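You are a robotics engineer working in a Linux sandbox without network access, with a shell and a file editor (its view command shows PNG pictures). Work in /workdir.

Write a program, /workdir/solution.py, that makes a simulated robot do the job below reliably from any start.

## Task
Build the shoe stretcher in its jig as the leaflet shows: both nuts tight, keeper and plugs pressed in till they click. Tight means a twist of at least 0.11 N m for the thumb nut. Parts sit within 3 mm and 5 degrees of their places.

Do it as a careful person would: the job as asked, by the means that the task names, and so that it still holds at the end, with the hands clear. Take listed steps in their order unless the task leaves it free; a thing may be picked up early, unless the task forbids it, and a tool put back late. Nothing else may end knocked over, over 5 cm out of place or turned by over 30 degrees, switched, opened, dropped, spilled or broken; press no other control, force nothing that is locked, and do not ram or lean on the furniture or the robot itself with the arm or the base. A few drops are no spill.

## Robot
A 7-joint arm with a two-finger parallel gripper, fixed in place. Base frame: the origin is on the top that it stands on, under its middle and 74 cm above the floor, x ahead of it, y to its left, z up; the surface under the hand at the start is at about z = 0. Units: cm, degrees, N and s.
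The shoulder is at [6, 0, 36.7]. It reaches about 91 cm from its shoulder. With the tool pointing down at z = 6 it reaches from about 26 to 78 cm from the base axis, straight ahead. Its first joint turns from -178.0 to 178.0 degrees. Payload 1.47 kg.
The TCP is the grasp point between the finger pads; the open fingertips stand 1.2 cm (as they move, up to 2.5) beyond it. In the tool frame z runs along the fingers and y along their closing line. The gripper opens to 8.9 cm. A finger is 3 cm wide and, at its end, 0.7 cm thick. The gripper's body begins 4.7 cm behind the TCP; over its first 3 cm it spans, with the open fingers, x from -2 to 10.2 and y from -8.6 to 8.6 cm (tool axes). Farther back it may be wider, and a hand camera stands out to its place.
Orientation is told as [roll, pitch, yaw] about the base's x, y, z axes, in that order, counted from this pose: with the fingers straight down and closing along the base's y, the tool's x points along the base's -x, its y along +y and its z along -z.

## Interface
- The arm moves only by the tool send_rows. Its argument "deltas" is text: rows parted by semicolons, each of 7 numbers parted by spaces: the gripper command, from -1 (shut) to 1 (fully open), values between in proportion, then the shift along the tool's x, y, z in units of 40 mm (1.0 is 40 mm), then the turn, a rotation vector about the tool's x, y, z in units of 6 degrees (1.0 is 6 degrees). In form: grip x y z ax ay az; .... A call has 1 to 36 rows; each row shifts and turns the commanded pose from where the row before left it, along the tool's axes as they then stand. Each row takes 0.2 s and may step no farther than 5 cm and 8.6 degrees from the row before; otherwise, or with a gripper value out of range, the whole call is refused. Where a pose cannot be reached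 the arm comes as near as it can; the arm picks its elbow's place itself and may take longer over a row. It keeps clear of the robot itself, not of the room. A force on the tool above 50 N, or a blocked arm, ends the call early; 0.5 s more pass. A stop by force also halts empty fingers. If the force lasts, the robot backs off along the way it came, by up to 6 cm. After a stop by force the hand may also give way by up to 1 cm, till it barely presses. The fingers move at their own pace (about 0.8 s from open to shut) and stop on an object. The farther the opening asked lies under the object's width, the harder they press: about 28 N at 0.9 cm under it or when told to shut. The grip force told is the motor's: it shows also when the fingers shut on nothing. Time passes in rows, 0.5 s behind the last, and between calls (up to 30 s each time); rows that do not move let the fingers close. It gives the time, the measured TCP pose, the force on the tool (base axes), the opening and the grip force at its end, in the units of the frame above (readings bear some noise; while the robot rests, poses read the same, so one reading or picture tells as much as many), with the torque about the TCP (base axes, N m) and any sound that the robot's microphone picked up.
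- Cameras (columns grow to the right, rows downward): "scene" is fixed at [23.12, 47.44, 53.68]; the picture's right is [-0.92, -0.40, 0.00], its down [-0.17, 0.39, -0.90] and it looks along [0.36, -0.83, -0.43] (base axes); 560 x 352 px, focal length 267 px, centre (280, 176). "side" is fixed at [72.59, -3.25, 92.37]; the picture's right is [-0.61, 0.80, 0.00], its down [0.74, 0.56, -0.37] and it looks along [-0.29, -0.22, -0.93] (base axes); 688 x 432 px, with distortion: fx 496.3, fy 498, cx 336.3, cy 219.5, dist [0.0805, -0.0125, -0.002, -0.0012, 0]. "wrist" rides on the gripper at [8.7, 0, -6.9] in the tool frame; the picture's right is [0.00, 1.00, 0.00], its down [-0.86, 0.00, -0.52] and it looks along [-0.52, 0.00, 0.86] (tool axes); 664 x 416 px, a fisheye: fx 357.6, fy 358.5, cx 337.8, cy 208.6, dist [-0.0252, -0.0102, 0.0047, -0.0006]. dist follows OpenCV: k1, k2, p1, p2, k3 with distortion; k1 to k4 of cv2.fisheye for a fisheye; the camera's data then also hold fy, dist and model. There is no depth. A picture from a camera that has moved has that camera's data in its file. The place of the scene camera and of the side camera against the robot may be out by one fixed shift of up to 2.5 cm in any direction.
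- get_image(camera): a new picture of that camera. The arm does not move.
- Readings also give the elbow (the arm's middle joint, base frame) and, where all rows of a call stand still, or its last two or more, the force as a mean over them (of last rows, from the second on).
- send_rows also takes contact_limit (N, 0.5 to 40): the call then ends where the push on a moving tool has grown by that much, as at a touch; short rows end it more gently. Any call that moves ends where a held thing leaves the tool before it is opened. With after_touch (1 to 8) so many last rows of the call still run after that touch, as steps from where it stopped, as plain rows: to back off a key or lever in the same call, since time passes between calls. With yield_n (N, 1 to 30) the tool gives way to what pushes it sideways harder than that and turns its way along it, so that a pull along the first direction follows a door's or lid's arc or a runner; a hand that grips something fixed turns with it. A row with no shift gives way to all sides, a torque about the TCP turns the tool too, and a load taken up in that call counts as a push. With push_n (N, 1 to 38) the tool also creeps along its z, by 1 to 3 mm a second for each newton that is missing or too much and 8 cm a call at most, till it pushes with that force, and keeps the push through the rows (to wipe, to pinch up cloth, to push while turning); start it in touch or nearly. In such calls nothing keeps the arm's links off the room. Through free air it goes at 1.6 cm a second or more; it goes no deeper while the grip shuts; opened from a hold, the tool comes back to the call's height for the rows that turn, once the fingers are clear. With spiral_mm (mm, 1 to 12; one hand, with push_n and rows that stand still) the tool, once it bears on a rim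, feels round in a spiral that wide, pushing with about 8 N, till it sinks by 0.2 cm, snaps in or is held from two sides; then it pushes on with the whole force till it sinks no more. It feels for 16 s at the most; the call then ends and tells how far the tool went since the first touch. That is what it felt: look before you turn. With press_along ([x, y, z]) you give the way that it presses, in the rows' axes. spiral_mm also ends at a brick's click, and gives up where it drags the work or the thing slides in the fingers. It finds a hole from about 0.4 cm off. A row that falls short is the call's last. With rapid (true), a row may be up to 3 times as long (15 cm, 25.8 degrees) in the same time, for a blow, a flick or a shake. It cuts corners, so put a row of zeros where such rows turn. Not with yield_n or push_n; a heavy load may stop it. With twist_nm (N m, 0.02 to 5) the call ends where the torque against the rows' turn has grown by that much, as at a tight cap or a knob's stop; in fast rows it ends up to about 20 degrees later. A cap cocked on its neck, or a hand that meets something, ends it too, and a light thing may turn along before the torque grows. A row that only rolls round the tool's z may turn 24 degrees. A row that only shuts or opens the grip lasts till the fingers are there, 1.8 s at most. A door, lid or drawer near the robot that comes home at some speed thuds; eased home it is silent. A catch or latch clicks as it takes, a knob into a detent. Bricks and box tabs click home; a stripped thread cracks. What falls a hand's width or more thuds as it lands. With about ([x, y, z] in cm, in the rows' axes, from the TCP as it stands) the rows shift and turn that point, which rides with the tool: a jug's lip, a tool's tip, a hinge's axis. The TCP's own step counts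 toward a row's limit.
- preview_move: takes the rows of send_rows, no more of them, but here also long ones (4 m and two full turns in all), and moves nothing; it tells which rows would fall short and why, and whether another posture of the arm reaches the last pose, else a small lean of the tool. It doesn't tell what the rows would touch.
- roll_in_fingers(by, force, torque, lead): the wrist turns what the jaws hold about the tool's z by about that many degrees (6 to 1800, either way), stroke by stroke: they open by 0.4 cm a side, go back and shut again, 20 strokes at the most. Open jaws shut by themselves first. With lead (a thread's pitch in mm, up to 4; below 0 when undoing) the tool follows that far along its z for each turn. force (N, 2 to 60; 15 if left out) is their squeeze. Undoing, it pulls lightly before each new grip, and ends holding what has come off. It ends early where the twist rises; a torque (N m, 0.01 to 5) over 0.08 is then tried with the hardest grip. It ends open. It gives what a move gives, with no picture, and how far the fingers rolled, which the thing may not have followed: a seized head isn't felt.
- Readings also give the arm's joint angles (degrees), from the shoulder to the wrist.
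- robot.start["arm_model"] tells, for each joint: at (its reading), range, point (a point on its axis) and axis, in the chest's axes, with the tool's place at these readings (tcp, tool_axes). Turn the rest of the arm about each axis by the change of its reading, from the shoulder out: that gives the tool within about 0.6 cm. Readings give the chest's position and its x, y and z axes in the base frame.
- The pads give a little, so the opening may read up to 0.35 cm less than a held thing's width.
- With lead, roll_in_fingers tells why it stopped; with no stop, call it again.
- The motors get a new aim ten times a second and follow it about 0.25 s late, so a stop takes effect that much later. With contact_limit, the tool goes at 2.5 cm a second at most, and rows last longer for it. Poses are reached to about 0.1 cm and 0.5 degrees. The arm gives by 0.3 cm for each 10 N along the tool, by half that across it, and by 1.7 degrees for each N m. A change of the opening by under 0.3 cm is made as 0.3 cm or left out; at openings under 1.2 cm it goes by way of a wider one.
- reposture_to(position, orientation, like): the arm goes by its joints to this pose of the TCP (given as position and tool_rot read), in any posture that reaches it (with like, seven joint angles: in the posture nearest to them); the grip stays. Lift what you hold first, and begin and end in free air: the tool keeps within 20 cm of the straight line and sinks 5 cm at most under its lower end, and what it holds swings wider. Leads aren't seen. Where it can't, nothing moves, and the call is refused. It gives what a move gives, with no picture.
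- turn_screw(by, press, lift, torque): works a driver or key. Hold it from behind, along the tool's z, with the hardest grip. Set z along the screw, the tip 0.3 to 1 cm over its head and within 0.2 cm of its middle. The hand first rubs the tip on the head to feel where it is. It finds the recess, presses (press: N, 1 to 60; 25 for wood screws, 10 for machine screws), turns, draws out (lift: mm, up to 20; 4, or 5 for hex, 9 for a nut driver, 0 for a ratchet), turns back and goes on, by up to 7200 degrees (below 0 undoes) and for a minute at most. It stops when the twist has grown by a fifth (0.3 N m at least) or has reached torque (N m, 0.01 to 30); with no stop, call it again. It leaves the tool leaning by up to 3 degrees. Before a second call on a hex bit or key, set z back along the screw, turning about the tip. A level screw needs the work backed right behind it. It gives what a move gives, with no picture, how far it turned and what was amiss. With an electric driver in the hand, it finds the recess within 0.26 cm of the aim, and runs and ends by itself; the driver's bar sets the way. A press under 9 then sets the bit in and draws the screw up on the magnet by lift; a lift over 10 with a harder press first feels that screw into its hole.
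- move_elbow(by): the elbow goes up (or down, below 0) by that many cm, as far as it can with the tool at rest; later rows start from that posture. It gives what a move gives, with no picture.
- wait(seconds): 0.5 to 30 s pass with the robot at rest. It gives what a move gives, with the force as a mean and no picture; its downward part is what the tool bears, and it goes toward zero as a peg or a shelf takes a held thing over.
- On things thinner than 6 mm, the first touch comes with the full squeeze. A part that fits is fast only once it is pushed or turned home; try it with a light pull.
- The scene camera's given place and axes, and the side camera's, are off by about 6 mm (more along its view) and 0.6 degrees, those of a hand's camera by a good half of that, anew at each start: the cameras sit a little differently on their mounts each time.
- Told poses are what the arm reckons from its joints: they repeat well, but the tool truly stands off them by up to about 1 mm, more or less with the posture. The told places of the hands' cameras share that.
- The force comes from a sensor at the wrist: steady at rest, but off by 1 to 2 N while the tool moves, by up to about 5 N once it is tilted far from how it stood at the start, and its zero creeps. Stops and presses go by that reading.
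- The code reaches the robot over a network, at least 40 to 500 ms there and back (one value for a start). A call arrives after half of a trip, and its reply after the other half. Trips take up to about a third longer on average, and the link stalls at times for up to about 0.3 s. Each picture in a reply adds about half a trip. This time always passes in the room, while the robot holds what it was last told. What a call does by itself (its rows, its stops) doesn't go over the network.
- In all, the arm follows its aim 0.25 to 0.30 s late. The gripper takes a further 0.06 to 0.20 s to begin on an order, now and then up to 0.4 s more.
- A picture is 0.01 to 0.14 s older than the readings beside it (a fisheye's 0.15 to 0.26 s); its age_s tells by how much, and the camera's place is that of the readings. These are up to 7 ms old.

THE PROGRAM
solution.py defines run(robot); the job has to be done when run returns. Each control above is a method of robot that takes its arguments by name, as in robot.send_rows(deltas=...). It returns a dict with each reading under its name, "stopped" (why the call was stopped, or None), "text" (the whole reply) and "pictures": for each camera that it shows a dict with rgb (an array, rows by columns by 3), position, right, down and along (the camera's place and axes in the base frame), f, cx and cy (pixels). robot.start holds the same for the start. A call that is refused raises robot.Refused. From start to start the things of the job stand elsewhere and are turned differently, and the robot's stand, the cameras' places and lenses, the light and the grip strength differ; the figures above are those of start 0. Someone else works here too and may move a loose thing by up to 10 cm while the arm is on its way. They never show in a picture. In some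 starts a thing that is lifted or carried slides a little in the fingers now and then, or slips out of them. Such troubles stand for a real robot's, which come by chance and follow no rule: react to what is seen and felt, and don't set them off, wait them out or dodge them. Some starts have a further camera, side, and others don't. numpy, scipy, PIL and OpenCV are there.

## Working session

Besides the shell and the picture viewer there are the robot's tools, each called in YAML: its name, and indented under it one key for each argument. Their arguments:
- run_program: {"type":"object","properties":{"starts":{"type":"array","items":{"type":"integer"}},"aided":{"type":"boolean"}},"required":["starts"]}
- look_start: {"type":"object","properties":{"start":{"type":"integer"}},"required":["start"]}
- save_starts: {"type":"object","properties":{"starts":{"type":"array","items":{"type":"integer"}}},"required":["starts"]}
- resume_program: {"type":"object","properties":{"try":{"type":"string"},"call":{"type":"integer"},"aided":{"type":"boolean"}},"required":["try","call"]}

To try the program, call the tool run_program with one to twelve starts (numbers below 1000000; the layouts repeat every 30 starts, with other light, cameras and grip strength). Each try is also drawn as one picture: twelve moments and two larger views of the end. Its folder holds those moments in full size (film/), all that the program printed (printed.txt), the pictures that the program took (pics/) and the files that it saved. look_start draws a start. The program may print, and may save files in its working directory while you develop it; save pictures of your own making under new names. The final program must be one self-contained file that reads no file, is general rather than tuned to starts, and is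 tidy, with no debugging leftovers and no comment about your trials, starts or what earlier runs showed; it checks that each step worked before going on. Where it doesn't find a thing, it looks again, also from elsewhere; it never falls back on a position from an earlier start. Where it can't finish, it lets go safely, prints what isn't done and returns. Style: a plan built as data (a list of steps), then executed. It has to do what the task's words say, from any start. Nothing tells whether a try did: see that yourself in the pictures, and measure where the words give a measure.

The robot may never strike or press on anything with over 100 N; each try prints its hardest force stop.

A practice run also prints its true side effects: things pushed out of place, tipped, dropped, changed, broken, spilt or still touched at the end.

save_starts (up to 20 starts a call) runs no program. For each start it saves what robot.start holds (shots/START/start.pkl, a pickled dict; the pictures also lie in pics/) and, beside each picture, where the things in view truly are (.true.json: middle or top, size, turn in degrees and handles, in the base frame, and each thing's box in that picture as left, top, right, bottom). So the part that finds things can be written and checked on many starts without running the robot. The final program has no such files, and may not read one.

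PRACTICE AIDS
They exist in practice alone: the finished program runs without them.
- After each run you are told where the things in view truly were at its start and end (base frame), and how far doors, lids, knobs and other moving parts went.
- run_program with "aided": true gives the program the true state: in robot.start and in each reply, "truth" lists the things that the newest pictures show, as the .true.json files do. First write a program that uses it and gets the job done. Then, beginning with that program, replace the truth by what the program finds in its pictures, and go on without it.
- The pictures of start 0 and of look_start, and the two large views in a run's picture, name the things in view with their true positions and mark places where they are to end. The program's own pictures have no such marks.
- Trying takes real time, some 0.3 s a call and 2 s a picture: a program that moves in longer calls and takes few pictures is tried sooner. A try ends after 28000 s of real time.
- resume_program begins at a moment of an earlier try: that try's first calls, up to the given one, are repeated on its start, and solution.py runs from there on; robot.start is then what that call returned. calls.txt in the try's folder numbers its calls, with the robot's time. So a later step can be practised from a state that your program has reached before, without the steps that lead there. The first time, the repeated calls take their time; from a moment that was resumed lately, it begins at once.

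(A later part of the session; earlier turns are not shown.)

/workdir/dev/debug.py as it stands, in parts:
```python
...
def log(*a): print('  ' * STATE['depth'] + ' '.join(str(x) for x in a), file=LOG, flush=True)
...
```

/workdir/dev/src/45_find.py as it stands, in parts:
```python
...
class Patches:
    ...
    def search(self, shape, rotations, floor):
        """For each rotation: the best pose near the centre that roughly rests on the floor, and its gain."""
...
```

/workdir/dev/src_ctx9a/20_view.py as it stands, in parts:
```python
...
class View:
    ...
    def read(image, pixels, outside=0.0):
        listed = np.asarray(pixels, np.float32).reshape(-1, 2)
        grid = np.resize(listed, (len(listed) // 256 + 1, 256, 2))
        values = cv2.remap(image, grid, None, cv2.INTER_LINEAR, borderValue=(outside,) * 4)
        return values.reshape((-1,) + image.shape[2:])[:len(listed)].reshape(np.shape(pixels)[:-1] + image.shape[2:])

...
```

```bash
cd /workdir/dev; ./sm $(cd ../runs; ls -d 02[2-9]_* 03*) 2>/dev/null | grep -E "^(==|[LR](instep|front)P)" > /tmp/all.txt; grep -c "P#" /tmp/all.txt; grep -E "PRESS" /tmp/all.txt | sed -E 's/ASIDE\([^)]*\) T[-0-9.]* //g; s/gone\([a-z]*\) //g; s/(T[0-9.]+>[0-9.]+ ){3,}/T.. /' | cut -c1-150 | sed 's/| chk.*//' | sort -t'S' -k3 | awk '{print}' | head -90
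```

```text
269
LfrontP#483: l11/20 HAND[0.13, 0.24, -0.24] t111 T.. HAND[0.16, 0.3, -0.28] t112 T0.70>0.69 T0.71>0.71 T0.68>0.67 T0.70>0.69 T0.71>0.70 T0.68>0.68 T0.
LfrontP#563: l63/30 HAND[-0.05, -0.18, -0.13] t1 T0.77>0.51 @[-0.01, 0.02] 29N noclick 0.17 PRESS T- 0N noclick -0.02 !!the left front plug is not hom
LfrontP#395: l63/30 T0.72>0.60 @[0.0, -0.01] 30N noclick 0.15 PRESS T- 0N noclick -0.18 !!the left front plug is not home 
LfrontP#431: l10/10 HAND[-0.0, -0.13, -0.07] t3 T0.83>0.65 @[0.11, -0.04] 24N noclick -0.16 PRESS T0.14 12N* 
LinstepP#340: l15/15 T0.89>0.60 @[-0.02, 0.06] 15N noclick -0.12 PRESS T0.15 11N* 
RfrontP#721: l30/30 T0.85>0.59 @[0.01, 0.01] 8N noclick -0.26 PRESS T0.16 8N* 
RinstepP#386: l20/20 T0.84>0.60 @[0.05, 0.05] 17N noclick -0.16 PRESS T0.18 10N* 
RfrontP#495: l40/10 T0.69>0.57 @[0.0, -0.05] 11N noclick -0.20 PRESS T0.20 10N* 
RinstepP#369: l35/15 T0.85>0.48 @[0.13, -0.12] 13N noclick -0.14 PRESS T0.20 9N* 
RinstepP#338: l20/20 T0.86>0.59 @[0.12, -0.08] 20N noclick -0.11 PRESS T0.25 14N* 
LinstepP#370: l15/15 T0.73>0.62 @[0.11, 0.04] 15N noclick -0.11 PRESS T0.26 9N* 
RinstepP#381: l10/10 T0.70>0.60 @[0.08, -0.07] 16N noclick -0.15 PRESS T0.27 9N* 
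RinstepP#321: l10/10 T0.83>0.63 @[0.09, -0.09] 23N noclick -0.09 PRESS T0.29 13N* 
LfrontP#456: l10/10 T0.79>0.58 @[0.04, -0.04] 17N noclick -0.15 PRESS T0.30 9N* 
LinstepP#385: l15/15 T0.86>0.51 @[0.09, 0.07] 16N noclick -0.11 PRESS T0.30 9N* 
LfrontP#474: l5/5 T0.87>0.60 @[0.08, -0.04] 19N noclick -0.15 PRESS T0.33 12N* 
RfrontP#1008: l15/15 T0.76>0.57 @[0.1, 0.02] 20N noclick -0.08 PRESS T0.35 12N* 
LinstepP#361: l20/20 T0.78>0.61 @[-0.08, 0.04] 17N noclick -0.11 PRESS T0.35 9N* 
LfrontP#441: l25/25 HAND[0.31, 0.04, -0.08] t0 T0.81>0.47 @[0.15, -0.0] 14N noclick -0.10 PRESS T0.36 10N* 
LinstepP#344: l10/10 HAND[0.05, 0.16, 0.2] t0 T0.95>0.65 @[0.06, 0.09] 29N noclick 0.00 PRESS T0.36 11N* 
LinstepP#309: l15/15 T.. @[0.23, -0.22] 29N noclick 0.00 PRESS T0.37 11N* 
RinstepP#323: l31/20 T0.79>0.53 @[0.02, -0.03] 23N noclick -0.02 PRESS T0.38 9N* 
RfrontP#754: l26/25 HAND[-0.08, 0.0, -0.18] t2 T.. T0.50 @[0.13, 0.06] 29N noclick 0.12 PRESS T0.39 8N* 
LinstepP#349: l15/15 T0.78>0.61 @[0.1, 0.0] 19N noclick -0.06 PRESS T0.41 11N* 
LinstepP#305: l35/35 T0.70>0.61 @[-0.0, 0.04] 14N noclick -0.08 PRESS T0.42 8N* 
RfrontP#497: l15/15 T0.70>0.59 @[0.05, -0.01] 13N noclick -0.01 PRESS T0.43 10N* 
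LfrontP#450: l39/10 T0.81>0.58 @[0.03, -0.03] 14N noclick -0.07 PRESS T0.46 9N* 
RinstepP#524: PRESS T0.47 46N noclick 0.47 
LinstepP#338: l20/20 T0.71>0.47 @[-0.03, 0.02] 29N noclick 0.02 PRESS T0.50 10N* 
LinstepP#332: l68/25 HAND[-0.03, 0.11, -0.17] t4 T0.76>0.51 @[-0.08, -0.16] 30N noclick -0.01 PRESS T0.51 10N* 
LfrontP#839: l36/15 HAND[0.01, -0.03, -0.1] t3 T0.62>0.56 @[-0.03, -0.07] 30N noclick 0.06 PRESS T0.51 8N* 
LinstepP#324: l68/25 T0.71>0.54 @[0.01, -0.03] 31N noclick 0.10 PRESS T0.51 9N* 
RinstepP#386: l68/25 T0.81>0.47 @[0.07, -0.04] 31N noclick 0.04 PRESS T0.52 12N* 
RinstepP#446: l69/25 HAND[0.03, -0.0, -0.13] t4 T0.80>0.58 @[-0.02, 0.07] 25N noclick -0.00 PRESS T0.52 46N noclick 0.48 !!the right instep plug is no
RfrontP#703: l68/25 T0.65>0.52 @[0.01, -0.02] 28N noclick -0.01 PRESS T0.52 8N* 
RinstepP#413: l20/20 T0.77>0.57 @[0.07, 0.02] 20N noclick -0.03 PRESS T0.54 14N* 
RfrontP#496: l5/5 T0.82>0.57 @[0.04, -0.1] 19N noclick -0.02 PRESS T0.54 15N* 
LfrontP#477: l25/25 T0.85>0.56 @[0.01, -0.01] 13N noclick -0.02 PRESS T0.54 8N* 
LfrontP#360: l36/15 T0.72>0.61 @[-0.01, -0.05] 12N noclick -0.00 PRESS T0.55 10N* 
LfrontP#430: l36/15 T0.79>0.59 @[0.05, -0.01] 13N noclick -0.03 PRESS T0.55 15N* 
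RinstepP#342: l10/10 T0.85>0.59 @[0.09, -0.06] 30N noclick -0.03 PRESS T0.55 17N* 
LinstepP#291: l15/15 T0.88>0.59 @[0.11, -0.04] 18N noclick -0.01 PRESS T0.56 15N* 
RfrontP#468: l26/25 T0.81>0.60 @[-0.03, -0.05] 18N noclick -0.01 PRESS T0.57 12N* 
RfrontP#555: l20/20 T0.85>0.62 @[0.03, 0.03] 30N noclick 0.02 PRESS T0.59 12N* 
RfrontP#419: l5/5 T0.75>0.62 @[0.01, -0.06] 16N noclick -0.01 PRESS T0.59 17N* 
LfrontP#542: l10/10 T0.82>0.61 @[0.06, 0.01] 16N noclick -0.03 PRESS T0.60 24N* 
LinstepP#402: l58/35 T0.74>0.61 @[-0.04, 0.0] 17N noclick -0.03 PRESS T0.61 15N* 
LfrontP#421: l5/5 T0.90>0.59 @[0.02, 0.02] 30N noclick 0.46 PRESS T0.62 10N* 
LinstepP#442: PRESS T0.62 43N noclick 0.71 !!the left instep plug is not home 
LinstepP#289: l10/10 T0.74>0.60 @[0.03, 0.04] 28N noclick 0.02 PRESS T0.62 9N* 
RinstepP#321: l15/15 T0.70>0.58 @[0.01, -0.01] 29N noclick 0.08 PRESS T0.63 12N* 
RfrontP#449: l63/30 HAND[-0.07, 0.18, -0.02] t3 T0.79>0.60 @[0.09, 0.08] 29N noclick 0.12 PRESS T0.63 18N* 
RfrontP#485: l68/25 T0.77>0.59 @[-0.02, -0.07] 29N noclick 0.06 PRESS T0.63 18N* 
LinstepP#317: l10/10 T0.77>0.60 @[0.09, 0.02] 28N noclick 0.02 PRESS T0.63 19N* 
LinstepP#510: l59/35 T0.71>0.59 @[0.1, 0.06] 30N noclick 0.18 PRESS T0.63 20N* 
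LinstepP#344: l35/15 T0.71>0.61 @[0.0, 0.01] 16N noclick -0.01 PRESS T0.64 12N* 
RinstepP#353: l36/15 T0.77>0.51 @[-0.01, -0.03] 11N noclick -0.00 PRESS T0.64 14N* 
RinstepP#407: l35/35 T0.74>0.60 @[0.06, 0.05] 30N noclick 0.05 PRESS T0.64 3N* 
RinstepP#350: l20/20 T0.72>0.62 @[-0.01, 0.02] 21N noclick -0.00 PRESS T0.65 12N* 
LinstepP#355: l0/0 T0.83>0.62 @[-0.01, -0.16] 32N noclick 0.45 PRESS T0.65 42N noclick 0.71 !!the left instep plug is not home 
LfrontP#608: l63/30 T0.70>0.60 @[0.04, 0.04] 28N noclick 0.18 PRESS T0.66 10N* 
RinstepP#346: l31/20 T0.78>0.57 @[-0.02, 0.08] 20N noclick -0.01 PRESS T0.66 14N* 
RfrontP#709: l34/15 T0.80>0.60 @[0.02, 0.02] 32N noclick 0.02 PRESS T0.66 15N* 
RinstepP#338: l15/15 T0.85>0.58 @[0.05, -0.06] 30N noclick 0.12 PRESS T0.67 10N* 
LinstepP#344: l15/15 T0.87>0.87 T0.79>0.62 @[0.1, -0.08] 29N noclick 0.13 PRESS T0.67 11N* 
RfrontP#413: l68/0 HAND[-0.07, -0.03, -0.25] t3 T0.67>0.61 @[-0.02, -0.01] 12N noclick -0.02 PRESS T0.67 13N* 
LinstepP#443: l31/20 HAND[-0.04, -0.03, -0.04] t3 T0.71>0.58 @[0.02, 0.02] 30N noclick 0.07 PRESS T0.67 14N* 
RfrontP#662: l26/25 T0.87>0.61 @[0.12, 0.04] 21N noclick -0.03 PRESS T0.67 18N* 
LfrontP#385: l20/20 T0.88>0.60 @[0.11, 0.0] 30N noclick 0.07 PRESS T0.68 17N* 
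RinstepP#666: l68/25 HAND[0.02, 0.05, -0.19] t1 T0.74>0.52 @[0.03, -0.02] 28N noclick 0.08 PRESS T0.69 11N* 
RfrontP#502: l68/25 T0.72>0.54 @[-0.01, -0.04] 16N noclick -0.02 PRESS T0.70 21N* 
LfrontP#407: l35/15 T0.73>0.56 @[-0.01, -0.03] 19N noclick -0.02 PRESS T0.70 27N* 
RinstepP#398: l31/20 T0.67>0.58 @[-0.02, -0.01] 31N noclick 0.11 PRESS T0.77 10N* 
LinstepP#288: l35/15 T0.64>0.54 @[0.04, 0.03] 30N noclick 0.07 PRESS T0.79 20N* 
LfrontP#700: PRESS T0.81 45N noclick 0.74 !!the left front plug is not home 
RfrontP#412: l45/20 HAND[0.14, -0.06, -0.07] t94 T.. @[-0.01, -0.23] 29N noclick 0.56 PRESS T0.86 42N noclick 1.08 !!the right front plug is not home 
RfrontP#906: l41/10 HAND[-0.13, 0.09, -0.38] t130 T.. T0.62 @[-0.1, -0.26] 30N noclick 0.12 PRESS T0.91 43N noclick 1.10 !!the right front plug is not
RfrontP#535: l63/30 T0.71>0.58 @[-0.04, 0.04] 32N noclick 0.18 PRESS T0.94 16N* 
RfrontP#445: l68/25 T0.77>0.58 @[0.08, 0.05] 28N noclick 0.11 PRESS T0.98 38N noclick 0.45 !!the right front plug is not home 
LfrontP#399: ASIDE(plug t51) NUDGE T- T- l63/30 T0.86>0.60 @[-0.01, 0.0] 30N noclick 0.14 PRESS T0.70 12N* 
```

```bash
cd /workdir/dev; cat > t_inh.py <<'E'
import re,glob,collections
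rows=collections.defaultdict(list)
for f in sorted(glob.glob('/workdir/runs/02[4-9]_*/log.txt')+glob.glob('/workdir/runs/03*/log.txt')):
    L=open(f).read().splitlines()
    for i,l in enumerate(L):
        m=re.search(r'in hand  TRUE (.*?) d\[(.*?)\].*tilt (\d+)',l)
        if not m: continue
        a=[float(re.search(r'agreed ([\d.]+)',L[i-k])[1]) for k in (2,1)]; v=re.search(r'\(v(\d+)',L[i-1])[1]
        rows[re.search(r'fit (.*?) \(',L[i-1])[1]].append((max(a),a,int(m[3]),m[1],m[2],f.split('/')[-2],v))
for n,r in rows.items():
    r.sort(); print(n,len(r),'pcts',[r[int(len(r)*p)][0] for p in (.05,.1,.25,.5)])
    for x in r:
        if x in r[:5] or 15<x[2]<165: print('   ',*x[1:])
E
python t_inh.py; grep -h -B1 "> take  <plug" ../runs/02[4-9]_*/log.txt ../runs/03*/log.txt | grep "^  < choose_grasp <" | sed -E 's/.*grasp c([0-9.]+) .*lean ([0-9]+\/[0-9]+).*/\1 \2/' | sort -n | awk '$1>5' | tr '\n' ';'
```

```text
toe half 97 pcts [0.59, 0.6, 0.65, 0.85]
    [0.03, 0.04] 1 toe half 0.03 0.24 1.39 028_start35 81
    [0.2, 0.3] 2 toe half -0.28 -0.29  1.44 029_start26 23
    [0.16, 0.47] 2 toe half 0.05 0.02 0.11 028_start35 82
    [0.26, 0.52] 1 toe half  0.35 -0.13 -0.16 028_start30 79
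    [0.47, 0.59] 0 toe half  0.17  0.31 -0.16 028_start35 37
heel block 45 pcts [0.0, 0.0, 0.0, 0.84]
    [0.0, 0.0] 0 heel block  0.   -0.06 -0.02 024_start14 27
    [0.0, 0.0] 0 heel block  0.01 -0.1  -0.08 026_start16 51
    [0.0, 0.0] 0 heel block  0.03 -0.02 -0.09 024_start17 24
    [0.0, 0.0] 0 heel block  0.05  0.01 -0.03 025_start21 50
    [0.0, 0.0] 0 heel block  0.05 -0.01 -0.02 024_start22 27
spindle 65 pcts [0.06, 0.07, 0.2, 0.63]
    [0.02, 0.03] 43 spreader spindle 0.02 0.18 1.12 025_start21 107
    [0.04, 0.04] 46 spreader spindle -0.2   0.13  1.11 024_start21 40
    [0.05, 0.05] 46 spreader spindle -0.01  0.17  1.18 025_start21 105
    [0.05, 0.06] 37 spreader spindle -0.05  0.28  1.12 024_start21 48
    [0.06, 0.05] 42 spreader spindle -0.24  0.02  0.59 024_start21 49
    [0.06, 0.06] 48 spreader spindle -0.18  0.14  1.15 024_start21 39
    [0.03, 0.07] 42 spreader spindle 0.02 0.15 1.02 025_start21 106
    [0.06, 0.07] 47 spreader spindle -0.18  0.15  0.72 025_start21 77
    [0.07, 0.06] 46 spreader spindle -0.23  0.17  0.89 025_start21 76
    [0.07, 0.07] 47 spreader spindle -0.24  0.23  1.41 025_start21 75
    [0.07, 0.08] 44 spreader spindle -0.18  0.29  0.99 025_start21 117
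    [0.07, 0.08] 44 spreader spindle -0.19  0.34  1.2  025_start21 116
    [0.07, 0.11] 44 spreader spindle -0.21  0.37  1.36 025_start21 115
    [0.12, 0.13] 20 spreader spindle -0.19  0.19  1.43 025_start21 58
    [0.12, 0.13] 23 spreader spindle -0.24  0.21  1.63 025_start21 56
    [0.13, 0.13] 20 spreader spindle -0.17  0.2   1.46 025_start21 57
    [0.16, 0.2] 38 spreader spindle -0.02 -0.25 -0.45 025_start21 86
    [0.17, 0.2] 26 spreader spindle -0.02 -0.24 -0.23 025_start21 87
    [0.18, 0.35] 41 spreader spindle 0.07 0.01 0.19 025_start21 95
    [0.18, 0.38] 45 spreader spindle  0.08 -0.02  0.14 025_start21 66
    [0.37, 0.49] 36 spreader spindle 0.02 0.18 0.52 025_start21 67
    [0.38, 0.51] 33 spreader spindle -0.04  0.26  0.48 025_start21 96
    [0.47, 0.55] 34 spreader spindle 0.01 0.37 0.87 025_start21 97
keeper 37 pcts [0.66, 0.67, 0.89, 0.94]
    [0.61, 0.65] 3 brass keeper  0.05 -0.06 -0.09 030_start51 47
    [0.63, 0.66] 2 brass keeper -0.15 -0.02 -0.03 029_start47 43
    [0.5, 0.67] 2 brass keeper -0.02 -0.06 -0.56 026_start21 57
    [0.63, 0.67] 2 brass keeper  0.01 -0.09 -0.01 024_start21 60
    [0.62, 0.74] 1 brass keeper  0.06  0.07 -0.57 029_start21 58
toe link 36 pcts [0.4, 0.42, 0.45, 0.64]
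    [0.4, 0.31] 0 toe link  0.11 -0.02 -0.04 029_start26 82
    [0.4, 0.4] 0 toe link 0.01 0.17 0.09 024_start23 44
    [0.41, 0.29] 0 toe link -0.02 -0.13  0.17 024_start3 50
    [0.42, 0.36] 0 toe link -0.02  0.04  0.04 024_start15 54
    [0.42, 0.43] 0 toe link 0.25 0.11 0.26 029_start50 52
thumb nut 70 pcts [0.78, 0.83, 0.92, 0.99]
    [0.5, 0.52] 0 thumb nut -0.02 -0.04 -0.06 029_start48 58
    [0.62, 0.67] 0 thumb nut  0.05 -0.03 -0.02 025_start25 69
    [0.69, 0.64] 2 thumb nut -0.02  0.06 -0.1  030_start57 56
    [0.78, 0.78] 0 thumb nut -0.01  0.07  0.01 030_start53 52
    [0.79, 0.78] 0 thumb nut  0.11 -0.04  0.04 029_start26 94
plug 146 pcts [0.53, 0.68, 0.79, 0.86]
    [0.32, 0.4] 130 bunion plug -0.13  0.09 -0.38 030_start56 149
    [0.38, 0.4] 0 bunion plug  0.02 -0.03 -0.06 029_start47 67
    [0.4, 0.2] 0 bunion plug  0.04 -0.02 -0.06 030_start45 60
    [0.48, 0.48] 112 bunion plug  0.16  0.3  -0.28 030_start56 107
    [0.47, 0.49] 4 bunion plug  0.03 -0.   -0.13 026_start21 96
    [0.48, 0.5] 111 bunion plug  0.13  0.24 -0.24 030_start56 106
    [0.39, 0.56] 158 bunion plug  0.15 -0.01 -0.37 030_start53 206
    [0.35, 0.68] 94 bunion plug  0.14 -0.06 -0.07 029_start45 83
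    [0.73, 0.86] 97 bunion plug -0.05  0.02 -0.22 030_start45 78
    [0.83, 0.86] 95 bunion plug -0.06 -0.08 -0.12 030_start45 79
    [0.8, 0.87] 93 bunion plug  0.06 -0.06 -0.04 030_start45 80
5.37 30/30;7.71 26/25;7.90 15/15;8.82 58/35;9.18 21/30;9.69 41/10;10.70 69/25;11.23 16/35;11.36 35/35;11.54 68/25;11.74 68/25;11.93 45/20;12.03 68/25;12.83 68/25;12.93 68/25;13.70 63/30;13.71 63/30;13.87 63/30;13.91 68/25;13.92 68/25;14.27 63/30;14.34 63/30;14.75 63/30;
```

```bash
cd /workdir/dev; awk '/> do  left front plug/{c++} c==1' ../runs/030_start56/log.txt | cut -c1-200 | grep -v "choose_grasp None\|reposture\|leaned\|touch True\|contact_limit': 3" | head -40; echo; awk '/> do  right front plug/{c++} c>=1' ../runs/030_start56/log.txt | cut -c1-200 | grep -v "choose_grasp None\|reposture\|leaned\|touch True\|contact_limit': 3" | head -40
```

```text
> do  left front plug [call 483, t 1347]
  > inspect  <plug [-1.8  24.3   1.81] y-119.8 t171.1 s0.82> [call 483, t 1347]
    view 100 q [ -4.  39.   4. 111. -53.  35. -60.]
    view 101 q [-22.  31.  17. 127.  82.   2.  74.]
  < inspect True <plug [-1.56 24.66  1.98] y46.1 t171.0 s0.81> TRUE bunion plug d[-0.03 -0.04 -0.  ] dyaw 165.1 tilt 171
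  > put_aside  <plug [-1.56 24.66  1.98] y46.1 t171.0 s0.81>  [call 488, t 1370]
    < choose_grasp <grasp c9.03 w1.9 open 3.3/3.3 lean 52/20 q[   5.   46.   -0.  115. -102.   45.  161.]>
    > take  <plug [-1.56 24.66  1.98] y46.1 t171.0 s0.81>  [call 488, t 1370]
      view 102 q [ 60.  68. -58. 123. -40.   0. 132.]
      fit plug (v102) moved [ 0.1  -0.02  0.  ] [-0. -0. -0.] agreed 0.76 -> [-1.61 24.74  1.98] y46.1 t171.0 T bunion plug d[ 0.08 -0.06 -0.  ] dyaw 165.1 tilt 171
      #493 send_rows {'contact_limit': 6} p[60.46, -6.92, 3.16] q[ 58  72 -56 120 -37   0 133] F[-1.7, -1.6, -1.1] M[0.04, -0.23, 0.25] w3.28  
    > set_down    3.26 [call 495, t 1385]
      #499 send_rows {'contact_limit': 4} p[46.42, 32.7, 3.0] q[  1  53  34 104 -15  41  69] F[0.1, -0.6, -0.7] M[0.1, 0.04, -0.04] w1.89  
      touch False [-0.19 -0.08  0.18]
  > inspect  <plug [-19.8  -15.4    1.16] y31.4 t99.8 s0.81> [call 501, t 1400]
    view 103 q [ 28.  39.   2. 109.  34.  46.  48.]
    view 104 q [37. 55.  6. 76. -7. 75.  0.]
  < inspect True <plug [-19.96 -16.7    0.08] y30.4 t31.4 s0.61> TRUE bunion plug d[-0.16  0.23 -0.07] dyaw 175.5 tilt 93
  < choose_grasp <grasp c2.35 w1.9 open 3.3/3.3 lean 31/0 q[  36.   38.    0.  120.   85.   26. -136.]>
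  < choose_grasp <grasp c1.46 w1.9 open 3.3/3.3 lean 11/20 q[ 40.  38.   0. 122.  35.  16. -85.]>
  > take  <plug [-19.96 -16.7    0.08] y30.4 t31.4 s0.61>  [call 508, t 1411]
    view 105 q [ 14.  36.  22. 125.  -9.  15. -52.]
    fit plug (v105) moved [ 0.03  0.07 -0.  ] [ 0.   -0.   -0.01] agreed 0.60 -> [-20.03 -16.73   0.07] y30.4 t31.4 T bunion plug d[-0.13  0.29 -0.07] dyaw 175.5 tilt 93
    #513 send_rows {'contact_limit': 6} p[45.13, 32.46, 3.02] q[ 16  40  19 123 -10  12 -51] F[0.2, 0.3, 0.4] M[-0.07, 0.03, -0.01] w3.28  
  > insert  left front plug [call 515, t 1426]
    view 106 q [  2.  14.   4. 145. -21.  40. -19.]
    fit plug (v106) moved [ 0.02  0.01 -0.03] [-0.02  0.03 -0.  ] agreed 0.48 -> [8.91 2.39 5.76] y-15.7 t0.3 
    fit plug (v106) moved [ 0.05  0.05 -0.03] [-0.94  0.99 -0.  ] agreed 0.50 -> [8.89 2.38 5.76] y-15.7 t1.6 
    in hand  TRUE bunion plug d[ 0.13  0.24 -0.24] dyaw 169.4 tilt 111
    fit toe half (v106) moved [-0.08 -0.03  0.05] [-0.    0.   -0.02] agreed 1.00 -> [6.82 2.6  1.25] y-0.4 t0.0 T toe half d[-0.05  0.06 -0.  ] dyaw -0.4 tilt 0
    view 107 q [  2.  14.   4. 145. -20.  39. -20.]
    fit plug (v107) moved [0.   0.01 0.  ] [ 0.09 -0.1  -0.  ] agreed 0.48 -> [8.97 2.5  5.72] y-16.1 t0.3 
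    fit plug (v107) moved [0.54 0.51 0.21] [-11.7   12.45   0.06] agreed 0.48 -> [8.64 2.51 5.99] y-16.6 t16.9 
    in hand  TRUE bunion plug d[ 0.16  0.3  -0.28] dyaw 169.0 tilt 112
    fit toe half (v107) moved [ 0.11 -0.07 -0.02] [0.   0.   0.07] agreed 1.00 -> [6.8  2.72 1.18] y-0.4 t0.0 T toe half d[-0.04 -0.11 -0.07] dyaw -0.3 tilt 0
  pushed 30 N clicked False over floor 0.03
  > press  left front plug <plug [8.88 2.82 3.56] y-16.1 t0.2 s0.61> [call 680, t 1635]
    #693 send_rows {} p[38.2, -0.12, 8.35] q[  0   8   0 159  -1  10  47] F[0.0, -0.7, 1.4] M[0.07, -0.03, -0.02] w0.00 stopped in row 2: the force on the tool passed its limit at 50 N (the readings a
    pushed 43 N clicked False over floor 1.12
  < press False

> do  right front plug [call 886, t 2059]
  > inspect  <plug [-20.52 -21.18  -0.28] y-60.3 t50.9 s0.52> [call 886, t 2059]
    view 141 q [ 40.  34.  16. 121. -68.  36. -52.]
    view 142 q [ 42.  54.  14.  79. -22.  74. -11.]
  < inspect True <plug [-19.18 -22.69   0.22] y135.2 t54.3 s0.63> TRUE bunion plug d[-0.15 -0.2  -0.2 ] dyaw 165.2 tilt 93
  < choose_grasp <grasp c5.89 w1.9 open 3.3/3.3 lean 49/5 q[  35.   79.    0.   44.   23.  101. -155.]>
  < choose_grasp <grasp c3.61 w1.9 open 3.3/3.3 lean 39/15 q[  37.   64.    0.   69.   20.   82. -157.]>
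  > take  <plug [-19.18 -22.69   0.22] y135.2 t54.3 s0.63>  [call 890, t 2072]
    view 143 q [  10.   71.   45.   71.  -19.   83. -134.]
    fit plug (v143) moved [-0.05  0.09  0.  ] [ 0. -0. -0.] agreed 0.55 -> [-19.21 -22.79   0.22] y135.2 t54.3 T bunion plug d[-0.21 -0.11 -0.2 ] dyaw 165.2 tilt 93
    #896 send_rows {'contact_limit': 6} p[42.26, 37.93, 3.12] q[  11   74   43   69  -20   81 -135] F[-0.4, -2.3, -2.2] M[0.25, 0.15, -0.22] w3.28  
    TROUBLE the fingers missed the plug
  TROUBLE the fingers missed the plug
> recover  [call 898, t 2091]
  view 144 q [  50.   16.   -0.  120.    7.   48. -135.]
  view 145 q [ 64.  24. -16. 111.  14.  41. -36.]
  notice_small + <plug [-20.32 -23.81   0.93] y-135.6 t93.0 s0.94>  TRUE bunion plug d[-0.07  0.03 -0.12] dyaw 69.4 tilt 93
> do  right front plug [call 906, t 2107]
  > inspect  <plug [-20.32 -23.81   0.93] y-135.6 t93.0 s0.94> [call 906, t 2107]
    view 146 q [ 77.  39. -19. 112. -20.  40. -57.]
    view 147 q [ 62.  57. -21.  76.  18.  77.  -8.]
  < inspect True <plug [-19.34 -22.03   0.14] y-95.9 t51.0 s0.72> TRUE bunion plug d[ 0.02 -0.32 -0.23] dyaw 109.1 tilt 93
  < choose_grasp <grasp c5.35 w1.9 open 3.3/3.3 lean 46/5 q[ 65.  54.  -0.  93. -45.  65. 148.]>
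  < choose_grasp <grasp c3.16 w1.9 open 3.3/3.3 lean 41/10 q[ 63.  51.  -0.  97. -44.  60. 146.]>
  > take  <plug [-19.34 -22.03   0.14] y-95.9 t51.0 s0.72>  [call 910, t 2115]
    view 148 q [110.  69. -55. 101.  20.  53. 105.]
    fit plug (v148) moved [ 0.09  0.09 -0.  ] [ 0.   -0.    0.01] agreed 0.41 -> [-19.46 -22.04   0.14] y-95.9 t51.0 T bunion plug d[ 0.11 -0.23 -0.23] dyaw 109.1 tilt 93
    #915 send_rows {'contact_limit': 6} p[39.59, 39.09, 3.12] q[107  72 -52  98  21  51 106] F[-0.7, -1.0, -0.3] M[0.08, -0.11, 0.09] w3.23  
  > insert  right front plug [call 917, t 2130]
    view 149 q [ 15.   2.   1. 167.  62.   5.  89.]
    fit plug (v149) moved [0.01 0.   0.02] [ 0.34 -0.35  0.  ] agreed 0.32 -> [ 9.05 -2.63  5.82] y-180.0 t0.2 
    fit plug (v149) moved [ 0.13  0.13 -0.34] [ 6.39 -6.4   0.03] agreed 0.40 -> [ 8.68 -2.64  5.47] y-180.0 t8.6 
    in hand  TRUE bunion plug d[-0.13  0.09 -0.38] dyaw 11.0 tilt 130
    fit toe half (v149) moved [0.18 0.   0.07] [-0.    0.    0.07] agreed 1.00 -> [ 6.66 -2.67  1.27] y-0.0 t0.0 T toe half d[0.04 0.   0.02] dyaw 0.0 tilt 0
  pushed 30 N clicked False over floor 0.12
  > press  right front plug <plug [ 8.86 -2.81  3.57] y-179.9 t0.2 s0.72> [call 981, t 2214]
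    pushed 43 N clicked False over floor 1.10
  < press False
  > check  right front plug [call 994, t 2239]
    view 150 q [  8.  -6.  -2. 160.   2.  30.  19.]
```

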